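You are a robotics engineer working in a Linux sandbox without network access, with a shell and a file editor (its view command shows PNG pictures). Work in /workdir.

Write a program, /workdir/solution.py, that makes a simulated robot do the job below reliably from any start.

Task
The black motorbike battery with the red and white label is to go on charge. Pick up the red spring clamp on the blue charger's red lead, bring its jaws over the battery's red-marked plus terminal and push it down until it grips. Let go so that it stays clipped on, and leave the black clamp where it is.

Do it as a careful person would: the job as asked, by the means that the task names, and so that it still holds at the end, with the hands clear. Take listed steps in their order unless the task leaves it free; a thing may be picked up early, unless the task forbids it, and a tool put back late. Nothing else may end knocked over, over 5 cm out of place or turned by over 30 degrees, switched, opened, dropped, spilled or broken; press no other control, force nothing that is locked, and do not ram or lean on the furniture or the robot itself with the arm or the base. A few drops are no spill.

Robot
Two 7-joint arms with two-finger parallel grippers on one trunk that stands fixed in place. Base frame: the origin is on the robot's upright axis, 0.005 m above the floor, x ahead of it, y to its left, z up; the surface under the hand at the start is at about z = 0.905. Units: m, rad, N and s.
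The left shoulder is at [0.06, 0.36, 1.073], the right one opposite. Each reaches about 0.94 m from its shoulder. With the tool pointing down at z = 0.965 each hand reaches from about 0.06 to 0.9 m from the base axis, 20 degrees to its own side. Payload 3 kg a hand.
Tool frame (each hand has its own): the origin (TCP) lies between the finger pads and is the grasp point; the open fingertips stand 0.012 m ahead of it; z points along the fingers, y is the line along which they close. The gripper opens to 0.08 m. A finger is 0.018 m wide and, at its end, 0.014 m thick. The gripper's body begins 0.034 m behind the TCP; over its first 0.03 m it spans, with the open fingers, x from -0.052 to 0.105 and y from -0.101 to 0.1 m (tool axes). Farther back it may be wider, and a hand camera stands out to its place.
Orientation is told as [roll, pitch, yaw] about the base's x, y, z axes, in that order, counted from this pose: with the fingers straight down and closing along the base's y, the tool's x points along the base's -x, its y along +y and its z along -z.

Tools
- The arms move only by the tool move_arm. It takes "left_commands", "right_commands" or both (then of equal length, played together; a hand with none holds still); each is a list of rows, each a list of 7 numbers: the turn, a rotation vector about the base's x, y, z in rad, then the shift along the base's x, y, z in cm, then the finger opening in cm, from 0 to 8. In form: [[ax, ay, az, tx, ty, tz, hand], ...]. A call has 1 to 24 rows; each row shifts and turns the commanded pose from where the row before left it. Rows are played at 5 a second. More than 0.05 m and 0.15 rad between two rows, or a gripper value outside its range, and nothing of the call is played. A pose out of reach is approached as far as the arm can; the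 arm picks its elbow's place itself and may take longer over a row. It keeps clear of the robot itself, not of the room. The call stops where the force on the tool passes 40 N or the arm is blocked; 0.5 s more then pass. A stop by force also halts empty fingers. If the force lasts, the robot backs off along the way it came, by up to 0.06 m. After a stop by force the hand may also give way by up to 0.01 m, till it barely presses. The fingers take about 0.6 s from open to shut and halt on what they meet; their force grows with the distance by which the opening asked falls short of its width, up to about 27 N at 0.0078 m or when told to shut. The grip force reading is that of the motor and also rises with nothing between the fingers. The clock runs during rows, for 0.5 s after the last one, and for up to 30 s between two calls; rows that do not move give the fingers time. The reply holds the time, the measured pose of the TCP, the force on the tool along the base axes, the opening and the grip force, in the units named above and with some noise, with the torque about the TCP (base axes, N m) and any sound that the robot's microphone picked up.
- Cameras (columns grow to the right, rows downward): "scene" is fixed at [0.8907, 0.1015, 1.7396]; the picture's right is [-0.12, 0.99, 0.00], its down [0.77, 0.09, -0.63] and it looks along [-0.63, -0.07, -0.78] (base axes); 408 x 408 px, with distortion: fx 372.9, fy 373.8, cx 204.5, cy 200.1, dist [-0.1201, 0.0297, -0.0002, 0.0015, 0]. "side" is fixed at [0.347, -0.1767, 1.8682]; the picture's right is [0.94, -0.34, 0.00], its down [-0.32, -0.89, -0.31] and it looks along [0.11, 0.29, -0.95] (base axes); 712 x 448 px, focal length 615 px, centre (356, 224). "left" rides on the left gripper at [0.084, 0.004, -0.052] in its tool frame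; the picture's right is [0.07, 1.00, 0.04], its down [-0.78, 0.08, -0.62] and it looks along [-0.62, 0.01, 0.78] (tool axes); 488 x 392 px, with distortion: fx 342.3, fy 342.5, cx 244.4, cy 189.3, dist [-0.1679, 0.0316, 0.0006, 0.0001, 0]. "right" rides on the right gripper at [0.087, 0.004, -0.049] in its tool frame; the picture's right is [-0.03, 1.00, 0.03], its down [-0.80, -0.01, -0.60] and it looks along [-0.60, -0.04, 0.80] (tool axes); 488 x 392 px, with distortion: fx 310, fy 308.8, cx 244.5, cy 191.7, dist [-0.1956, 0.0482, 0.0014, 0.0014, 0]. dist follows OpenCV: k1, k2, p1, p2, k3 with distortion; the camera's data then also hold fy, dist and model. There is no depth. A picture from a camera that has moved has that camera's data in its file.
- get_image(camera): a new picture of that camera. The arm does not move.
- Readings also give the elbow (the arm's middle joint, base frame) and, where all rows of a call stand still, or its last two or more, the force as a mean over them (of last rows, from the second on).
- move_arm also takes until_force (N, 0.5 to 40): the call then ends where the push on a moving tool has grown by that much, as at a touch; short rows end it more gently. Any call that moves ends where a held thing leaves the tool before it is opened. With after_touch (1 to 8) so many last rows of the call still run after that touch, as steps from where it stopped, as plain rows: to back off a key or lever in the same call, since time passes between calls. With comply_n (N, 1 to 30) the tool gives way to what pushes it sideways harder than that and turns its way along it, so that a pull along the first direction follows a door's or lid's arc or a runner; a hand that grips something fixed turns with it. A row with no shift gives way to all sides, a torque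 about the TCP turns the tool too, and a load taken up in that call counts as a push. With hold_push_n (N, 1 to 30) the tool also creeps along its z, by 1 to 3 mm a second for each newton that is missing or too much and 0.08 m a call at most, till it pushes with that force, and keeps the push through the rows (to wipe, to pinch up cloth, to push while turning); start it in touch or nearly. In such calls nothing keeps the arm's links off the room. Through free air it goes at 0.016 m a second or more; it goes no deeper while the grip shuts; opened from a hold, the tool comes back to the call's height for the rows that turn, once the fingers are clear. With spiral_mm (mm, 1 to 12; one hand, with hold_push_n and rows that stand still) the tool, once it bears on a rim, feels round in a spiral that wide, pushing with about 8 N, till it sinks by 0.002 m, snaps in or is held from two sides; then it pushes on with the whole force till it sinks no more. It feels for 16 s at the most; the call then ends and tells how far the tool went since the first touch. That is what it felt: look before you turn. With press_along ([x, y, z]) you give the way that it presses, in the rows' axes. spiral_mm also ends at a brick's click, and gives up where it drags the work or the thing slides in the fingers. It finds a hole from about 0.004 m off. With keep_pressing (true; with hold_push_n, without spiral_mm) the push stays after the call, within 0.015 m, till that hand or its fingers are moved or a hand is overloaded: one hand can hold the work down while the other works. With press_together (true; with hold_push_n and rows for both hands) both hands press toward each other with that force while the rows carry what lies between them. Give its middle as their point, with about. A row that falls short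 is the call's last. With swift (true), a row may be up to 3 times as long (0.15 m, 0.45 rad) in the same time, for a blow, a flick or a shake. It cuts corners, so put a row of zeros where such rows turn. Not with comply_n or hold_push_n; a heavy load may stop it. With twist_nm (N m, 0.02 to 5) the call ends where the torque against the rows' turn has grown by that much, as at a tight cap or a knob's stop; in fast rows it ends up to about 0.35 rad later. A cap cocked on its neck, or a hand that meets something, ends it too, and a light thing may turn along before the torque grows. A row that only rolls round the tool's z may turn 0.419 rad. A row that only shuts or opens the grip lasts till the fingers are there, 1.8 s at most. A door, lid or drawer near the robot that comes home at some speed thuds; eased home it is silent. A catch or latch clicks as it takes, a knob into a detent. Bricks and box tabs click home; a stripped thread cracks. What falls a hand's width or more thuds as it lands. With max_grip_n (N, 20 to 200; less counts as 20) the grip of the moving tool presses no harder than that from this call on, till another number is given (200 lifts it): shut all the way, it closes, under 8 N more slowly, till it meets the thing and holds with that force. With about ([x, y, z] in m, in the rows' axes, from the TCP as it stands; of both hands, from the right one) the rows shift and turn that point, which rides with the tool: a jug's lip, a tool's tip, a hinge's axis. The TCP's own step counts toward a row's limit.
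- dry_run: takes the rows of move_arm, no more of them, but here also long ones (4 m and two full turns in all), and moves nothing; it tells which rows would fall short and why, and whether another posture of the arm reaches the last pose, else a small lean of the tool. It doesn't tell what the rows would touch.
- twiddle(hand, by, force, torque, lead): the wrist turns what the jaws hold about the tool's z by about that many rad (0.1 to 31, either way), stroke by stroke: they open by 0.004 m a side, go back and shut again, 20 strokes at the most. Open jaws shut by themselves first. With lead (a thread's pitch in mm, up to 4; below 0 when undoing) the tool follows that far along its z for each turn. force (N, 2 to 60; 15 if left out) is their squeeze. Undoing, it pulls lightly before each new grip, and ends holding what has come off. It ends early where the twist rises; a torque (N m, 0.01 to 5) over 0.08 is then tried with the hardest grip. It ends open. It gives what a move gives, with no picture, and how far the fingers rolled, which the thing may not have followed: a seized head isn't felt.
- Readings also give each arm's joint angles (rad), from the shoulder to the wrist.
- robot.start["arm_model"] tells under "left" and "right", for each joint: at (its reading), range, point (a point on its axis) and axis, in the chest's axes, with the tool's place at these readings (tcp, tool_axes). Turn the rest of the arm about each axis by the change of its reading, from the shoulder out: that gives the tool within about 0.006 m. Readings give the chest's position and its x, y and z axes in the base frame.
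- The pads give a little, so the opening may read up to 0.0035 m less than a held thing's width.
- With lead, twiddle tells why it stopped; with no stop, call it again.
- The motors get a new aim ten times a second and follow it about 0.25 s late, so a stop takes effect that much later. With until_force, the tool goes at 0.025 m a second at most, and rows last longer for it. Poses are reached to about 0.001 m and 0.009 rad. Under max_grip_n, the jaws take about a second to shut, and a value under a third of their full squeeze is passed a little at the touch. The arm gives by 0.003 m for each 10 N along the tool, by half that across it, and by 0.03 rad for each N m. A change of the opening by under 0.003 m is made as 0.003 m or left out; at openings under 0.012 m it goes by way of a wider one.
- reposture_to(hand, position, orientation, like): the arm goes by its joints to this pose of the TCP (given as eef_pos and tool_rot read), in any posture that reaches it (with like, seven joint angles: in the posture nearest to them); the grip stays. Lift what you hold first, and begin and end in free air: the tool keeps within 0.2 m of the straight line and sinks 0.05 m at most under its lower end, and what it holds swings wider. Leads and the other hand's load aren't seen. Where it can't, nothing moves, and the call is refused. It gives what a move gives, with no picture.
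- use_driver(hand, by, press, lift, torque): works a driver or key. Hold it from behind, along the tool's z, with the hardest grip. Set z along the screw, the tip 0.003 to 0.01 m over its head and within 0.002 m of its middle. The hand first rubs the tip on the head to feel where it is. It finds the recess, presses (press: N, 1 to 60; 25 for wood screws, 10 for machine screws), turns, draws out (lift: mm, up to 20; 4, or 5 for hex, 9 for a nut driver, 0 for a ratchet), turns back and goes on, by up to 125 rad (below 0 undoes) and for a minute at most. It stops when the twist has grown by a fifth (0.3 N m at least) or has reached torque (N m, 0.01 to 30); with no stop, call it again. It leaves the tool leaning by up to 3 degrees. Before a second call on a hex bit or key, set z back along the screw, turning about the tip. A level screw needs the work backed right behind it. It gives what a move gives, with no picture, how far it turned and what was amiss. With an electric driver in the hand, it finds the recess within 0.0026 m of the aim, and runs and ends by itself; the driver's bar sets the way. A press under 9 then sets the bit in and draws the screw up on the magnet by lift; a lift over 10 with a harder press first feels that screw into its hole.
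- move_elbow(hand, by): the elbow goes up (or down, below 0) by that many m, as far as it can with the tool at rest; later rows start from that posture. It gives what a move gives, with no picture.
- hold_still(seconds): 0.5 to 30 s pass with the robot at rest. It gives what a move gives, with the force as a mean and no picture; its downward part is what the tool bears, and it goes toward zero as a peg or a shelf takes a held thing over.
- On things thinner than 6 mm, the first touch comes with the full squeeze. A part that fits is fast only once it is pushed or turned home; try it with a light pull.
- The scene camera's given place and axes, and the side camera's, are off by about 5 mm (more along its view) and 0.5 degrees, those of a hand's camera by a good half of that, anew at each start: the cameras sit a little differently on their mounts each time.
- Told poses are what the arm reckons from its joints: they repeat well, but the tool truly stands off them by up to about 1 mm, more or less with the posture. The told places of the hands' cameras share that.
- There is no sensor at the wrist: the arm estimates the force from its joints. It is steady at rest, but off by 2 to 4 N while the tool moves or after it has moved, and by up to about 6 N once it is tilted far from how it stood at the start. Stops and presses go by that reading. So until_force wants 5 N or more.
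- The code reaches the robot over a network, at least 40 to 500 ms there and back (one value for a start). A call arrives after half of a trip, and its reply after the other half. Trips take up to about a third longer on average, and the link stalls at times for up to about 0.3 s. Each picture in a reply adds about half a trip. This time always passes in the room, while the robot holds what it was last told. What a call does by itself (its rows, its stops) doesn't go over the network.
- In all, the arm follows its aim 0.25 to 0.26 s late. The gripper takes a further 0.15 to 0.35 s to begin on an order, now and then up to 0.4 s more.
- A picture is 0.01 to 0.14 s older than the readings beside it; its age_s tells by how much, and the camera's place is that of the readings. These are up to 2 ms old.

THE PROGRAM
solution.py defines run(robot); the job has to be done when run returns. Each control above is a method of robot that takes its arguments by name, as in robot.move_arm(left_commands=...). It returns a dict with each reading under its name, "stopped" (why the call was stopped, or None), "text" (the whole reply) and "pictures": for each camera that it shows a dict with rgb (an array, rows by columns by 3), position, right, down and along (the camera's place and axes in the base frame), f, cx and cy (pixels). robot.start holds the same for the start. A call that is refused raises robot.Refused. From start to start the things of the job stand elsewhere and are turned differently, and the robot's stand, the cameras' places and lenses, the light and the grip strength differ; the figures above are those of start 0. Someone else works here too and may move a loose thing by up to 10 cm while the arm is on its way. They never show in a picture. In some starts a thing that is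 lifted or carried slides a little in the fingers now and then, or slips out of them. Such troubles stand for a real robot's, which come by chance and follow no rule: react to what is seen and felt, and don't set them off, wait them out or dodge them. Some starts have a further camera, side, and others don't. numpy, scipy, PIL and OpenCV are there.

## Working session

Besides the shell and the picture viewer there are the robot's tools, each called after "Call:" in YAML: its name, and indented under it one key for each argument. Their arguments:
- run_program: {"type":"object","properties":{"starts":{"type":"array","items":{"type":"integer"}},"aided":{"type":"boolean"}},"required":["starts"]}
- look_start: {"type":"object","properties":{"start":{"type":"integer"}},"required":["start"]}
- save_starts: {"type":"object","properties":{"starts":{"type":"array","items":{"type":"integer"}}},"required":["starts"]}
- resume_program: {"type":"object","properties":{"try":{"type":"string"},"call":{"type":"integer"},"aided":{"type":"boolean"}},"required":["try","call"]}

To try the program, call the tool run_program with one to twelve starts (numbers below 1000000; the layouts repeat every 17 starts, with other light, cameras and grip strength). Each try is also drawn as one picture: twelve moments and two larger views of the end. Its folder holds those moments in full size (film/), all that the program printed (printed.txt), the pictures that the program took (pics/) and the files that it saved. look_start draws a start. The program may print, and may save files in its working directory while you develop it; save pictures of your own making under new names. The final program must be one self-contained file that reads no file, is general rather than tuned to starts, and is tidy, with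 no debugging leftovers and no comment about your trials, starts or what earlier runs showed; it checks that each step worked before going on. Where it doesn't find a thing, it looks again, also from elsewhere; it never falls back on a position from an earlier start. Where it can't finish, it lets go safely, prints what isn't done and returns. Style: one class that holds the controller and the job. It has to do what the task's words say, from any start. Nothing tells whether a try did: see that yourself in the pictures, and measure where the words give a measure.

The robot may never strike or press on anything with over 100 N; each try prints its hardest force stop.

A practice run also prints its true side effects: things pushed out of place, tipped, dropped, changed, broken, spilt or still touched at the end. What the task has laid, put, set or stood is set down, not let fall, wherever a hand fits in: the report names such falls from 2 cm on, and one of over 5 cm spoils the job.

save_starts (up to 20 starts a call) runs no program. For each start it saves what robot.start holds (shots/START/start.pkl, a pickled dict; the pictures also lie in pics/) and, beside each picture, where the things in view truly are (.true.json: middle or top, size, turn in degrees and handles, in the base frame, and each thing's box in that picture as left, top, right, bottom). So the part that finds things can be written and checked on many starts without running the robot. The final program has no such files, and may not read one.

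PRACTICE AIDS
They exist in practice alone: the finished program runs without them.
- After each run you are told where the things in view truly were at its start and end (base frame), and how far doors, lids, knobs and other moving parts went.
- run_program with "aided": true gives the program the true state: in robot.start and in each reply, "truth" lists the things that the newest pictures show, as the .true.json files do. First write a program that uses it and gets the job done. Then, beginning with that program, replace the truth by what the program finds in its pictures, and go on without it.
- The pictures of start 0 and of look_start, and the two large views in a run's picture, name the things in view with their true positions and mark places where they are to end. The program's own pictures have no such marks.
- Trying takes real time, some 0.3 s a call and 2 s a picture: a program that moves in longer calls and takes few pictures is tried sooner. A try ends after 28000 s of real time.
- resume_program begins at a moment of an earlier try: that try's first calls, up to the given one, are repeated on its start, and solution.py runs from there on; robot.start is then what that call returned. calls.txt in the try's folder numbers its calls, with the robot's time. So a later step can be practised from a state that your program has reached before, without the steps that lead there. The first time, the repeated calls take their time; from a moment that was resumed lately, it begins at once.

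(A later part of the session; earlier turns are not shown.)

Call:
run_program:
  starts: [34003,85005,170006,255007,391008,510011,680012,850014]

```text
start 34003: the program ran to its end; ended at 205 s after 113 calls; force stops 0; side effects: none; picture: runs/030_start34003/film.png
truly, at the start (base frame, m): motorbike battery middle [0.434, -0.035, 0.975], turned 1.0 degrees; battery pack middle [0.538, -0.291, 0.942], turned -73.0 degrees; tester switch middle [0.77, -0.191, 0.983], turned to -0.0 degrees (shut 0.0, open 50.0); battery pack middle [0.565, -0.166, 0.942], turned -93.0 degrees; red charging clamp middle [0.573, -0.07, 0.945], turned -89.0 degrees; tool pack charger middle [0.69, -0.433, 0.944], turned -89.0 degrees; battery charger switch middle [0.776, -0.036, 1.006], turned to -0.0 degrees (shut 0.0, open 50.0); black charging clamp middle [0.567, 0.199, 0.945], turned -89.0 degrees; red charging lead middle [0.722, -0.054, 0.917]; charger voltage dial middle [0.775, 0.039, 0.973], turned to 0.0 degrees (shut 0.0, open 60.0); tail light bulb middle [0.478, 0.3, 0.936], turned -145.0 degrees; fuse middle [0.526, 0.264, 0.915], turned -69.0 degrees; black charging lead middle [0.718, 0.17, 0.916]; battery charger middle [0.841, 0.05, 1.01], turned -89.0 degrees; spark test button middle [0.596, 0.38, 0.949], slid to -0.0 (shut 0.0, open 0.005)
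truly, at the end (base frame, m): motorbike battery middle [0.434, -0.035, 0.975], turned 1.0 degrees; red charging clamp middle [0.489, -0.034, 1.07], turned -94.0 degrees; battery pack middle [0.565, -0.166, 0.942], turned -93.0 degrees; red charging lead middle [0.678, -0.042, 0.955]; new spark plug middle [0.512, 0.463, 0.961], turned -89.0 degrees; battery pack middle [0.538, -0.291, 0.942], turned -73.0 degrees; used spark plug middle [0.513, 0.423, 0.961], turned -89.0 degrees; plug blast button middle [0.594, 0.51, 0.953], slid to -0.0 (shut 0.0, open 0.005); spark plug stand middle [0.512, 0.443, 0.932], turned -89.0 degrees; battery charger switch middle [0.776, -0.036, 1.006], turned to -0.0 degrees (shut 0.0, open 50.0); black charging clamp middle [0.567, 0.199, 0.945], turned -89.0 degrees; tester switch middle [0.77, -0.191, 0.983], turned to -0.0 degrees (shut 0.0, open 50.0); charger voltage dial middle [0.775, 0.039, 0.973], turned to 0.0 degrees (shut 0.0, open 60.0); spark test button middle [0.596, 0.38, 0.949], slid to -0.0 (shut 0.0, open 0.005); tail light bulb middle [0.478, 0.3, 0.936], turned -145.0 degrees
truly, parts that move: tester switch turns from 0 (shut) to 50 (open) degrees: -0 at the start, -0 to -0 on the way, -0 at the end; battery charger switch turns from 0 (shut) to 50 (open) degrees: -0 at the start, -0 to -0 on the way, -0 at the end; charger voltage dial turns from 0 (shut) to 60 (open) degrees: 0 at the start, 0 to 0 on the way, 0 at the end; spark test button slides from 0 (shut) to 5 (open) mm: -0 at the start, -0 to -0 on the way, -0 at the end; plug blast button slides from 0 (shut) to 5 (open) mm: -0 at the start, -0 to -0 on the way, -0 at the end; spanner drawer slides from 0 (shut) to 416 (open) mm: 0 at the start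, 0 to 0 on the way, 0 at the end
Setback: the clamp slipped out of the fingers
Setback: the clamp lies otherwise than it seemed from afar
The red clamp is clipped to the plus terminal.

start 85005: the program ran to its end; ended at 87 s after 52 calls; force stops 0; side effects: none; picture: runs/030_start85005/film.png
truly, at the start (base frame, m): motorbike battery middle [0.455, 0.086, 0.976], turned 151.0 degrees; black charging clamp middle [0.607, 0.2, 0.947], turned -90.0 degrees; tail light bulb middle [0.482, 0.289, 0.938], turned -143.0 degrees; fuse middle [0.583, 0.26, 0.917], turned -101.0 degrees; spark test button middle [0.64, 0.38, 0.95], slid to -0.0 (shut 0.0, open 0.005); used spark plug middle [0.558, 0.425, 0.963], turned -90.0 degrees; black charging lead middle [0.757, 0.167, 0.918]; new spark plug middle [0.558, 0.465, 0.963], turned -90.0 degrees; spark plug stand middle [0.558, 0.445, 0.933], turned -90.0 degrees; charger voltage dial middle [0.81, 0.034, 0.974], turned to 0.0 degrees (shut 0.0, open 60.0); sooty spark plug middle [0.558, 0.505, 0.963], turned -90.0 degrees; plug blast button middle [0.641, 0.51, 0.954], slid to -0.0 (shut 0.0, open 0.005); battery pack middle [0.595, -0.165, 0.943], turned -94.0 degrees; red charging clamp middle [0.606, -0.07, 0.947], turned -90.0 degrees; battery charger switch middle [0.809, -0.041, 1.007], turned to -0.0 degrees (shut 0.0, open 50.0); battery pack middle [0.585, -0.255, 0.943], turned -84.0 degrees
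truly, at the end (base frame, m): motorbike battery middle [0.455, 0.086, 0.976], turned 151.0 degrees; red charging clamp middle [0.406, 0.113, 1.071], turned -91.0 degrees; tail light bulb middle [0.482, 0.289, 0.938], turned -143.0 degrees; sooty spark plug middle [0.558, 0.505, 0.963], turned -90.0 degrees; new spark plug middle [0.558, 0.465, 0.963], turned -90.0 degrees; black charging clamp middle [0.607, 0.2, 0.947], turned -90.0 degrees; red charging lead middle [0.656, 0.027, 0.958]; used spark plug middle [0.558, 0.425, 0.963], turned -90.0 degrees; socket middle [0.389, 0.786, 0.929], turned -90.0 degrees; spark plug stand middle [0.558, 0.445, 0.933], turned -90.0 degrees; plug blast button middle [0.641, 0.51, 0.954], slid to -0.0 (shut 0.0, open 0.005); fuse middle [0.583, 0.26, 0.917], turned -101.0 degrees; battery pack middle [0.595, -0.165, 0.943], turned -94.0 degrees; soldering iron middle [0.629, 0.813, 0.953], turned -90.0 degrees
truly, parts that move: spark test button slides from 0 (shut) to 5 (open) mm: -0 at the start, -0 to -0 on the way, -0 at the end; charger voltage dial turns from 0 (shut) to 60 (open) degrees: 0 at the start, 0 to 0 on the way, 0 at the end; plug blast button slides from 0 (shut) to 5 (open) mm: -0 at the start, -0 to -0 on the way, -0 at the end; battery charger switch turns from 0 (shut) to 50 (open) degrees: -0 at the start, -0 to -0 on the way, -0 at the end; socket drawer slides from 0 (shut) to 416 (open) mm: 0 at the start, 0 to 0 on the way, 0 at the end; tester switch turns from 0 (shut) to 50 (open) degrees: -0 at the start, -0 to -0 on the way, -0 at the end; spanner drawer slides from 0 (shut) to 416 (open) mm: 0 at the start, 0 to 0 on the way, 0 at the end
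The red clamp is clipped to the plus terminal.

start 170006: the program ran to its end; ended at 124 s after 82 calls; force stops 0; side effects: none; picture: runs/030_start170006/film.png
truly, at the start (base frame, m): motorbike battery middle [0.683, 0.027, 0.965], turned 133.0 degrees; tail light bulb middle [0.553, 0.177, 0.927], turned -149.0 degrees; black charging clamp middle [0.646, 0.15, 0.936], turned -91.0 degrees; spark test button middle [0.68, 0.33, 0.939], slid to -0.0 (shut 0.0, open 0.005); fuse middle [0.591, 0.245, 0.906], turned -122.0 degrees; used spark plug middle [0.598, 0.376, 0.952], turned -91.0 degrees; battery pack middle [0.593, -0.326, 0.932], turned -106.0 degrees; new spark plug middle [0.598, 0.416, 0.952], turned -91.0 degrees; battery pack middle [0.632, -0.214, 0.932], turned -95.0 degrees; spark plug stand middle [0.598, 0.396, 0.922], turned -91.0 degrees; sooty spark plug middle [0.599, 0.456, 0.952], turned -91.0 degrees; M6 x 20 bolt middle [0.975, 0.101, 1.203], turned -114.0 degrees; tester switch middle [0.836, -0.247, 0.974], turned to -0.0 degrees (shut 0.0, open 50.0); plug blast button middle [0.681, 0.46, 0.943], slid to -0.0 (shut 0.0, open 0.005); red charging clamp middle [0.643, -0.12, 0.936], turned -91.0 degrees; black charging lead middle [0.796, 0.117, 0.907]
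truly, at the end (base frame, m): motorbike battery middle [0.683, 0.027, 0.965], turned 133.0 degrees; red charging clamp middle [0.646, 0.067, 1.06], turned -91.0 degrees; black charging clamp middle [0.646, 0.15, 0.936], turned -91.0 degrees; red charging lead middle [0.796, -0.027, 0.969]; tail light bulb middle [0.553, 0.177, 0.927], turned -149.0 degrees; battery charger switch middle [0.847, -0.092, 0.996], turned to -0.0 degrees (shut 0.0, open 50.0); charger voltage dial middle [0.848, -0.017, 0.963], turned to 0.0 degrees (shut 0.0, open 60.0); fuse middle [0.591, 0.245, 0.906], turned -122.0 degrees; black charging lead middle [0.796, 0.117, 0.907]; battery pack middle [0.632, -0.214, 0.932], turned -95.0 degrees; M6 x 20 bolt middle [0.975, 0.101, 1.203], turned -114.0 degrees; battery charger middle [0.915, -0.007, 1.0], turned -91.0 degrees; socket middle [0.432, 0.738, 0.918], turned -91.0 degrees; spark test button middle [0.68, 0.33, 0.939], slid to -0.0 (shut 0.0, open 0.005); sooty spark plug middle [0.599, 0.456, 0.952], turned -91.0 degrees; M6 x 20 bolt middle [1.005, 0.099, 1.203], turned -99.0 degrees
truly, parts that move: spark test button slides from 0 (shut) to 5 (open) mm: -0 at the start, -0 to -0 on the way, -0 at the end; tester switch turns from 0 (shut) to 50 (open) degrees: -0 at the start, -0 to -0 on the way, -0 at the end; plug blast button slides from 0 (shut) to 5 (open) mm: -0 at the start, -0 to -0 on the way, -0 at the end; battery charger switch turns from 0 (shut) to 50 (open) degrees: -0 at the start, -0 to -0 on the way, -0 at the end; charger voltage dial turns from 0 (shut) to 60 (open) degrees: 0 at the start, 0 to 0 on the way, 0 at the end; spanner drawer slides from 0 (shut) to 416 (open) mm: 0 at the start, 0 to 0 on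 the way, 0 at the end
Setback: the clamp slipped out of the fingers
The red clamp is clipped to the plus terminal.

start 255007: the program ran to its end; ended at 76 s after 53 calls; force stops 0; side effects: none; picture: runs/030_start255007/film.png
truly, at the start (base frame, m): motorbike battery middle [0.401, 0.073, 0.981], turned -169.0 degrees; spark test button middle [0.599, 0.382, 0.955], slid to -0.0 (shut 0.0, open 0.005); black charging clamp middle [0.575, 0.201, 0.951], turned -87.0 degrees; fuse middle [0.551, 0.3, 0.921], turned -131.0 degrees; used spark plug middle [0.515, 0.423, 0.967], turned -88.0 degrees; tail light bulb middle [0.444, 0.282, 0.942], turned -94.0 degrees; new spark plug middle [0.513, 0.463, 0.967], turned -88.0 degrees; spark plug stand middle [0.514, 0.443, 0.938], turned -88.0 degrees; plug blast button middle [0.594, 0.512, 0.959], slid to -0.0 (shut 0.0, open 0.005); black charging lead middle [0.726, 0.175, 0.922]; sooty spark plug middle [0.511, 0.503, 0.967], turned -88.0 degrees; battery pack middle [0.58, -0.164, 0.948], turned -92.0 degrees; red charging clamp middle [0.586, -0.069, 0.951], turned -88.0 degrees; battery pack middle [0.574, -0.255, 0.948], turned -82.0 degrees; charger voltage dial middle [0.785, 0.045, 0.979], turned to 0.0 degrees (shut 0.0, open 60.0); battery charger middle [0.852, 0.058, 1.015], turned -88.0 degrees
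truly, at the end (base frame, m): motorbike battery middle [0.401, 0.073, 0.981], turned -169.0 degrees; red charging clamp middle [0.347, 0.062, 1.076], turned -88.0 degrees; sooty spark plug middle [0.511, 0.503, 0.967], turned -88.0 degrees; new spark plug middle [0.513, 0.463, 0.967], turned -88.0 degrees; used spark plug middle [0.515, 0.423, 0.967], turned -88.0 degrees; plug blast button middle [0.594, 0.512, 0.959], slid to -0.0 (shut 0.0, open 0.005); spark plug stand middle [0.514, 0.443, 0.938], turned -88.0 degrees; red charging lead middle [0.617, 0.011, 0.967]; socket middle [0.329, 0.776, 0.934], turned -88.0 degrees; tail light bulb middle [0.444, 0.282, 0.942], turned -94.0 degrees; soldering iron middle [0.568, 0.815, 0.958], turned -88.0 degrees; black charging clamp middle [0.575, 0.201, 0.951], turned -87.0 degrees; battery pack middle [0.58, -0.164, 0.948], turned -92.0 degrees; spark test button middle [0.599, 0.382, 0.955], slid to -0.0 (shut 0.0, open 0.005); soldering iron rest middle [0.569, 0.786, 0.941], turned -88.0 degrees
truly, parts that move: spark test button slides from 0 (shut) to 5 (open) mm: -0 at the start, -0 to -0 on the way, -0 at the end; plug blast button slides from 0 (shut) to 5 (open) mm: -0 at the start, -0 to -0 on the way, -0 at the end; charger voltage dial turns from 0 (shut) to 60 (open) degrees: 0 at the start, 0 to 0 on the way, 0 at the end; tester switch turns from 0 (shut) to 50 (open) degrees: -0 at the start, -0 to -0 on the way, -0 at the end; battery charger switch turns from 0 (shut) to 50 (open) degrees: -0 at the start, -0 to -0 on the way, -0 at the end; socket drawer slides from 0 (shut) to 416 (open) mm: 0 at the start, 0 to 0 on the way, 0 at the end; spanner drawer slides from 0 (shut) to 416 (open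) mm: 0 at the start, 0 to 0 on the way, 0 at the end
The red clamp is clipped to the plus terminal.

start 391008: the program ran to its end; ended at 93 s after 63 calls; force stops 0; side effects: none; picture: runs/030_start391008/film.png
truly, at the start (base frame, m): motorbike battery middle [0.654, 0.079, 0.978], turned -99.0 degrees; battery pack middle [0.827, -0.203, 0.945], turned -88.0 degrees; battery pack middle [0.826, -0.293, 0.945], turned -78.0 degrees; red charging clamp middle [0.828, -0.107, 0.949], turned -84.0 degrees; tail light bulb middle [0.711, 0.203, 0.94], turned -116.0 degrees
truly, at the end (base frame, m): motorbike battery middle [0.654, 0.079, 0.978], turned -99.0 degrees; red charging clamp middle [0.645, 0.024, 1.073], turned -85.0 degrees; tail light bulb middle [0.711, 0.203, 0.94], turned -116.0 degrees; black charging clamp middle [0.801, 0.161, 0.949], turned -84.0 degrees; fuse middle [0.749, 0.177, 0.919], turned -106.0 degrees; red charging lead middle [0.884, -0.019, 0.96]; battery pack middle [0.827, -0.203, 0.945], turned -88.0 degrees
truly, parts that move: spark test button slides from 0 (shut) to 5 (open) mm: -0 at the start, -0 to -0 on the way, -0 at the end; socket drawer slides from 0 (shut) to 416 (open) mm: 0 at the start, 0 to 0 on the way, 0 at the end; charger voltage dial turns from 0 (shut) to 60 (open) degrees: 0 at the start, 0 to 0 on the way, 0 at the end; battery charger switch turns from 0 (shut) to 50 (open) degrees: -0 at the start, -0 to -0 on the way, -0 at the end; tester switch turns from 0 (shut) to 50 (open) degrees: -0 at the start, -0 to -0 on the way, -0 at the end; spanner drawer slides from 0 (shut) to 416 (open) mm: 0 at the start, 0 to 0 on the way, 0 at the end; plug blast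 button slides from 0 (shut) to 5 (open) mm: -0 at the start, -0 to -0 on the way, -0 at the end
The red clamp is clipped to the plus terminal.

start 510011: the program ran to its end; ended at 157 s after 86 calls; force stops 0; side effects: none; picture: runs/030_start510011/film.png
truly, at the start (base frame, m): motorbike battery middle [0.495, 0.066, 0.972], turned 101.0 degrees; tail light bulb middle [0.531, 0.283, 0.933], turned -123.0 degrees; black charging clamp middle [0.642, 0.221, 0.942], turned -84.0 degrees; fuse middle [0.584, 0.303, 0.912], turned -42.0 degrees; used spark plug middle [0.568, 0.44, 0.958], turned -84.0 degrees; spark test button middle [0.655, 0.404, 0.946], slid to -0.0 (shut 0.0, open 0.005); new spark plug middle [0.564, 0.48, 0.958], turned -84.0 degrees; battery pack middle [0.67, -0.143, 0.939], turned -88.0 degrees; spark plug stand middle [0.566, 0.46, 0.929], turned -84.0 degrees; battery pack middle [0.615, -0.273, 0.939], turned -36.0 degrees; red charging clamp middle [0.67, -0.047, 0.942], turned -84.0 degrees; sooty spark plug middle [0.56, 0.52, 0.958], turned -84.0 degrees; plug blast button middle [0.642, 0.533, 0.95], slid to -0.0 (shut 0.0, open 0.005)
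truly, at the end (base frame, m): motorbike battery middle [0.495, 0.066, 0.972], turned 101.0 degrees; red charging clamp middle [0.485, 0.12, 1.067], turned -80.0 degrees; tail light bulb middle [0.531, 0.283, 0.933], turned -123.0 degrees; black charging clamp middle [0.642, 0.221, 0.942], turned -84.0 degrees; sooty spark plug middle [0.56, 0.52, 0.958], turned -84.0 degrees; new spark plug middle [0.564, 0.48, 0.958], turned -84.0 degrees; red charging lead middle [0.726, 0.062, 0.954]; used spark plug middle [0.568, 0.44, 0.958], turned -84.0 degrees; fuse middle [0.584, 0.303, 0.912], turned -42.0 degrees; spark plug stand middle [0.566, 0.46, 0.929], turned -84.0 degrees; socket middle [0.362, 0.78, 0.925], turned -84.0 degrees; plug blast button middle [0.642, 0.533, 0.95], slid to -0.0 (shut 0.0, open 0.005); battery pack middle [0.67, -0.143, 0.939], turned -88.0 degrees
truly, parts that move: spark test button slides from 0 (shut) to 5 (open) mm: -0 at the start, -0 to -0 on the way, -0 at the end; plug blast button slides from 0 (shut) to 5 (open) mm: -0 at the start, -0 to -0 on the way, -0 at the end; battery charger switch turns from 0 (shut) to 50 (open) degrees: -0 at the start, -0 to -0 on the way, -0 at the end; charger voltage dial turns from 0 (shut) to 60 (open) degrees: 0 at the start, 0 to 0 on the way, 0 at the end; tester switch turns from 0 (shut) to 50 (open) degrees: -0 at the start, -0 to -0 on the way, -0 at the end
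Setback: the clamp slipped out of the fingers
The red clamp is clipped to the plus terminal.

start 680012: the program ran to its end; ended at 99 s after 57 calls; force stops 0; side effects: none; picture: runs/030_start680012/film.png
truly, at the start (base frame, m): motorbike battery middle [0.415, 0.022, 0.971], turned 58.0 degrees; battery pack middle [0.589, -0.197, 0.938], turned -96.0 degrees; battery pack middle [0.56, -0.308, 0.938], turned -85.0 degrees; red charging clamp middle [0.602, -0.102, 0.941], turned -92.0 degrees; tail light bulb middle [0.51, 0.26, 0.932], turned -71.0 degrees; black charging clamp middle [0.609, 0.168, 0.941], turned -92.0 degrees; spark test button middle [0.647, 0.347, 0.945], slid to -0.0 (shut 0.0, open 0.005); used spark plug middle [0.566, 0.394, 0.957], turned -92.0 degrees; tester switch middle [0.793, -0.232, 0.979], turned to -0.0 degrees (shut 0.0, open 50.0); fuse middle [0.571, 0.258, 0.911], turned -40.0 degrees; new spark plug middle [0.567, 0.434, 0.957], turned -92.0 degrees; battery charger switch middle [0.806, -0.078, 1.001], turned to -0.0 degrees (shut 0.0, open 50.0); spark plug stand middle [0.566, 0.414, 0.928], turned -92.0 degrees; sooty spark plug middle [0.568, 0.474, 0.957], turned -92.0 degrees; plug blast button middle [0.65, 0.477, 0.949], slid to -0.0 (shut 0.0, open 0.005); open parts bin middle [0.975, 0.294, 1.224], turned -92.0 degrees
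truly, at the end (base frame, m): motorbike battery middle [0.415, 0.022, 0.971], turned 58.0 degrees; red charging clamp middle [0.444, 0.068, 1.066], turned -92.0 degrees; black charging clamp middle [0.609, 0.168, 0.941], turned -92.0 degrees; red charging lead middle [0.673, -0.013, 0.953]; tail light bulb middle [0.51, 0.26, 0.932], turned -71.0 degrees; sooty spark plug middle [0.568, 0.474, 0.957], turned -92.0 degrees; battery pack middle [0.589, -0.197, 0.938], turned -96.0 degrees; new spark plug middle [0.567, 0.434, 0.957], turned -92.0 degrees; fuse middle [0.571, 0.258, 0.911], turned -40.0 degrees; used spark plug middle [0.566, 0.394, 0.957], turned -92.0 degrees; spark plug stand middle [0.566, 0.414, 0.928], turned -92.0 degrees; plug blast button middle [0.65, 0.477, 0.949], slid to -0.0 (shut 0.0, open 0.005)
truly, parts that move: spark test button slides from 0 (shut) to 5 (open) mm: -0 at the start, -0 to -0 on the way, -0 at the end; tester switch turns from 0 (shut) to 50 (open) degrees: -0 at the start, -0 to -0 on the way, -0 at the end; battery charger switch turns from 0 (shut) to 50 (open) degrees: -0 at the start, -0 to -0 on the way, -0 at the end; plug blast button slides from 0 (shut) to 5 (open) mm: -0 at the start, -0 to -0 on the way, -0 at the end; charger voltage dial turns from 0 (shut) to 60 (open) degrees: 0 at the start, 0 to 0 on the way, 0 at the end; socket drawer slides from 0 (shut) to 416 (open) mm: 0 at the start, 0 to 0 on the way, 0 at the end; spanner drawer slides from 0 (shut) to 416 (open) mm: 0 at the start, 0 to 0 on the way, 0 at the end
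The red clamp is clipped to the plus terminal.

start 850014: the program ran to its end; ended at 90 s after 67 calls; force stops 0; side effects: none; picture: runs/030_start850014/film.png
truly, at the start (base frame, m): motorbike battery middle [0.675, 0.095, 0.97], turned -72.0 degrees; tail light bulb middle [0.739, 0.197, 0.932], turned -64.0 degrees; used spark plug middle [0.771, 0.414, 0.957], turned -95.0 degrees; black charging clamp middle [0.8, 0.185, 0.941], turned -95.0 degrees; fuse middle [0.788, 0.266, 0.911], turned -51.0 degrees
truly, at the end (base frame, m): motorbike battery middle [0.675, 0.095, 0.97], turned -72.0 degrees; red charging clamp middle [0.692, 0.043, 1.065], turned -95.0 degrees; tail light bulb middle [0.739, 0.197, 0.932], turned -64.0 degrees; battery pack middle [0.757, -0.177, 0.937], turned -99.0 degrees; red charging lead middle [0.885, -0.023, 0.952]; black charging clamp middle [0.8, 0.185, 0.941], turned -95.0 degrees; battery charger switch middle [0.981, -0.072, 1.001], turned to -0.0 degrees (shut 0.0, open 50.0); battery pack middle [0.701, -0.291, 0.937], turned -77.0 degrees; fuse middle [0.788, 0.266, 0.911], turned -51.0 degrees; charger voltage dial middle [0.988, 0.003, 0.968], turned to 0.0 degrees (shut 0.0, open 60.0); black charging lead middle [0.947, 0.14, 0.912]
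truly, parts that move: battery charger switch turns from 0 (shut) to 50 (open) degrees: -0 at the start, -0 to -0 on the way, -0 at the end; charger voltage dial turns from 0 (shut) to 60 (open) degrees: 0 at the start, 0 to 0 on the way, 0 at the end; spark test button slides from 0 (shut) to 5 (open) mm: -0 at the start, -0 to -0 on the way, -0 at the end; socket drawer slides from 0 (shut) to 416 (open) mm: 0 at the start, 0 to 0 on the way, 0 at the end; tester switch turns from 0 (shut) to 50 (open) degrees: -0 at the start, -0 to -0 on the way, -0 at the end; spanner drawer slides from 0 (shut) to 416 (open) mm: 0 at the start, 0 to 0 on the way, 0 at the end
The red clamp is clipped to the plus terminal.
```

```bash
cd /workdir && md5sum solution.py && wc -l solution.py && ls runs | tail -22 && ls runs/030_start34003 && cat runs/030_start34003/printed.txt && grep -nE "open\(|imwrite|imread|pickle|truth" solution.py
```

```text
a0e788e9897a86fbe3a1e7c6d168f1e3  solution.py
1118 solution.py
027_start9
028_start26
029_start190877
029_start204562
029_start318903
029_start447215
029_start52341
029_start560148
029_start623790
029_start701456
029_start73019
029_start845023
029_start912678
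029_start998301
030_start170006
030_start255007
030_start34003
030_start391008
030_start510011
030_start680012
030_start850014
030_start85005
calls.txt
film
film.png
pics
printed.txt
solution.py
Setback: the clamp slipped out of the fingers
Setback: the clamp lies otherwise than it seemed from afar
The red clamp is clipped to the plus terminal.
```

View /workdir/runs/030_start34003/film.png

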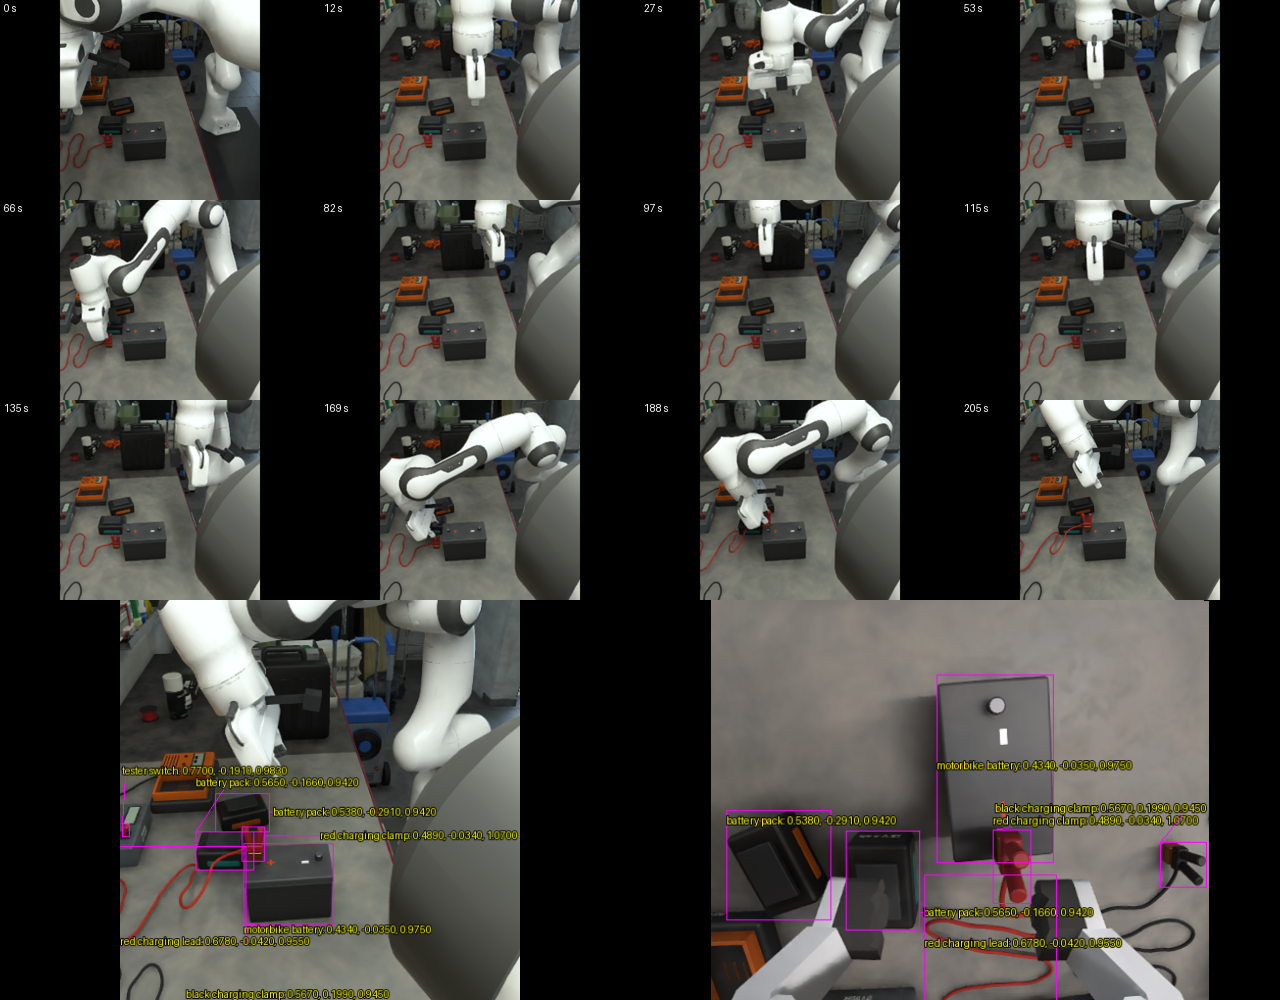

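View /workdir/runs/030_start170006/film.png

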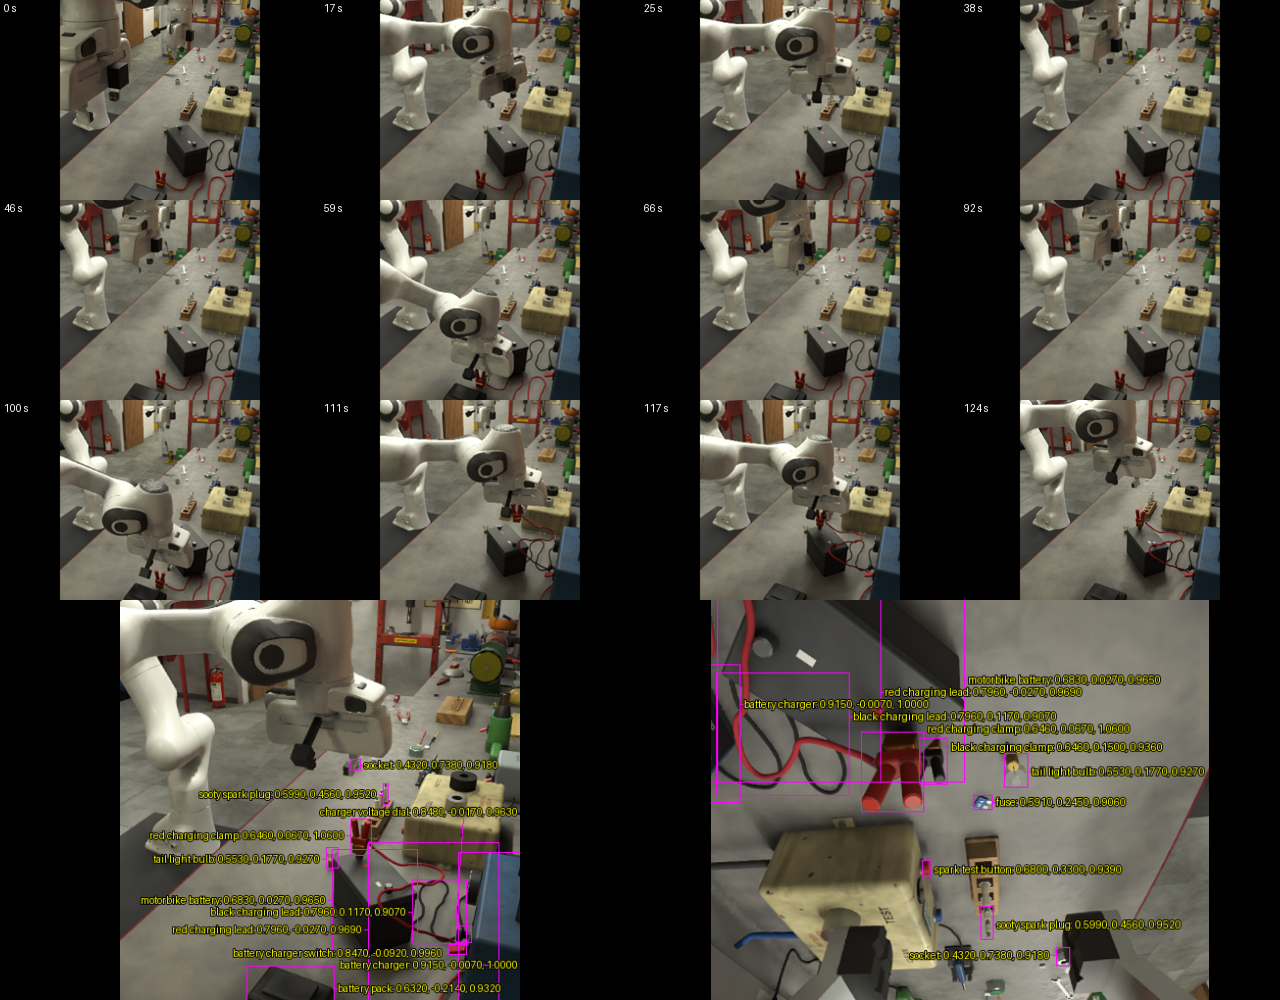

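View /workdir/runs/030_start510011/film.png

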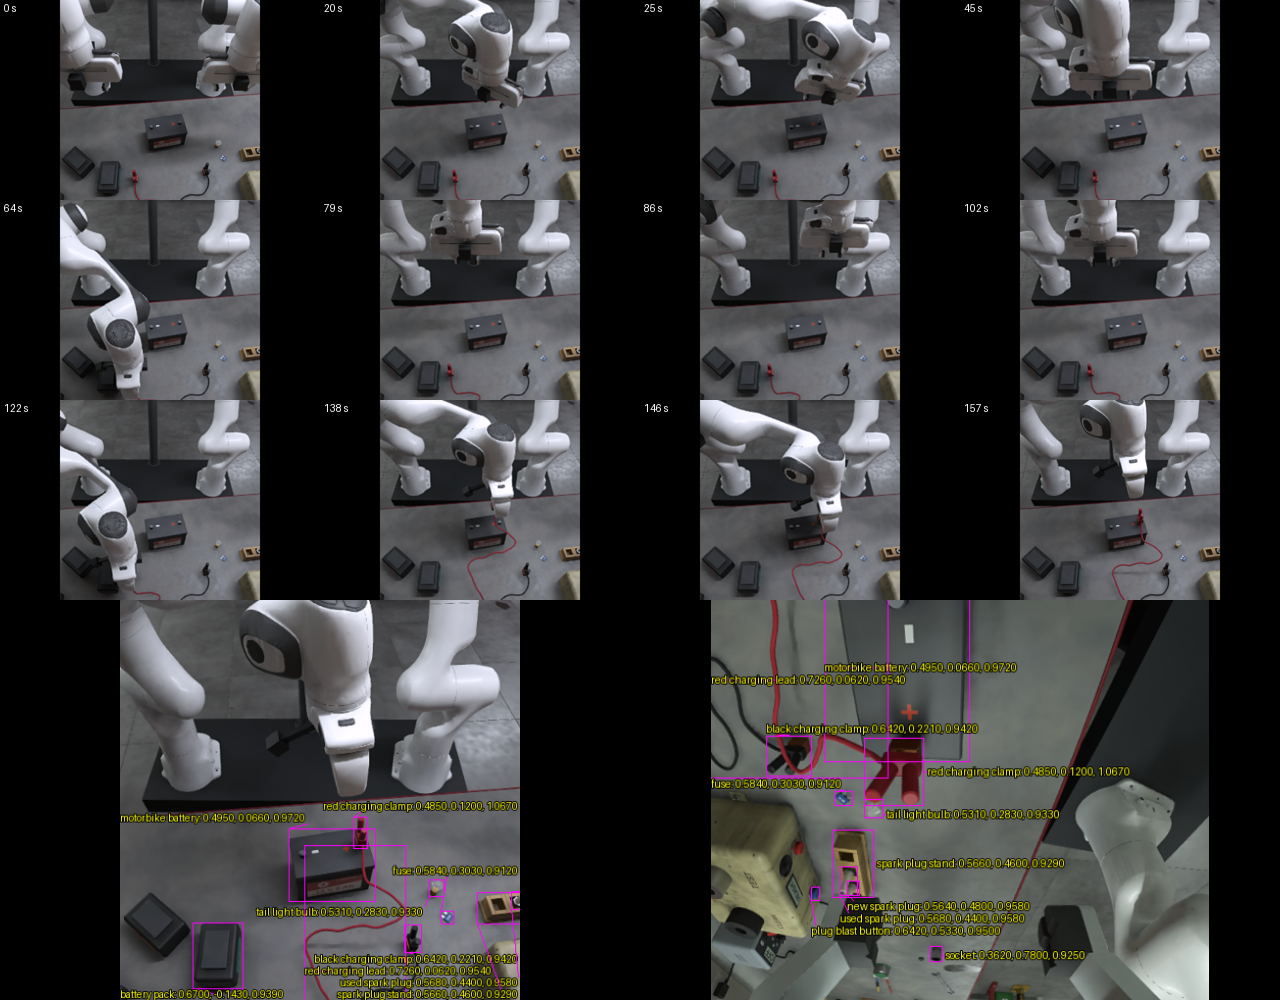

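```bash
cd /workdir && for d in runs/029_* runs/030_*; do echo "== $d $(md5sum < $d/solution.py | cut -c1-8)"; cat $d/printed.txt; echo; done
```

```text
== runs/029_start190877 a0e788e9
The red clamp is clipped to the plus terminal.

== runs/029_start204562 a0e788e9
The red clamp is clipped to the plus terminal.

== runs/029_start318903 a0e788e9
The red clamp is clipped to the plus terminal.

== runs/029_start447215 a0e788e9
The red clamp is clipped to the plus terminal.

== runs/029_start52341 a0e788e9
The red clamp is clipped to the plus terminal.

== runs/029_start560148 a0e788e9
The red clamp is clipped to the plus terminal.

== runs/029_start623790 a0e788e9
The red clamp is clipped to the plus terminal.

== runs/029_start701456 a0e788e9
The red clamp is clipped to the plus terminal.

== runs/029_start73019 a0e788e9
The red clamp is clipped to the plus terminal.

== runs/029_start845023 a0e788e9
The red clamp is clipped to the plus terminal.

== runs/029_start912678 a0e788e9
The red clamp is clipped to the plus terminal.

== runs/029_start998301 a0e788e9
The red clamp is clipped to the plus terminal.

== runs/030_start170006 a0e788e9
Setback: the clamp slipped out of the fingers
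The red clamp is clipped to the plus terminal.

== runs/030_start255007 a0e788e9
The red clamp is clipped to the plus terminal.

== runs/030_start34003 a0e788e9
Setback: the clamp slipped out of the fingers
Setback: the clamp lies otherwise than it seemed from afar
The red clamp is clipped to the plus terminal.

== runs/030_start391008 a0e788e9
The red clamp is clipped to the plus terminal.

== runs/030_start510011 a0e788e9
Setback: the clamp slipped out of the fingers
The red clamp is clipped to the plus terminal.

== runs/030_start680012 a0e788e9
The red clamp is clipped to the plus terminal.

== runs/030_start850014 a0e788e9
The red clamp is clipped to the plus terminal.

== runs/030_start85005 a0e788e9
The red clamp is clipped to the plus terminal.
```

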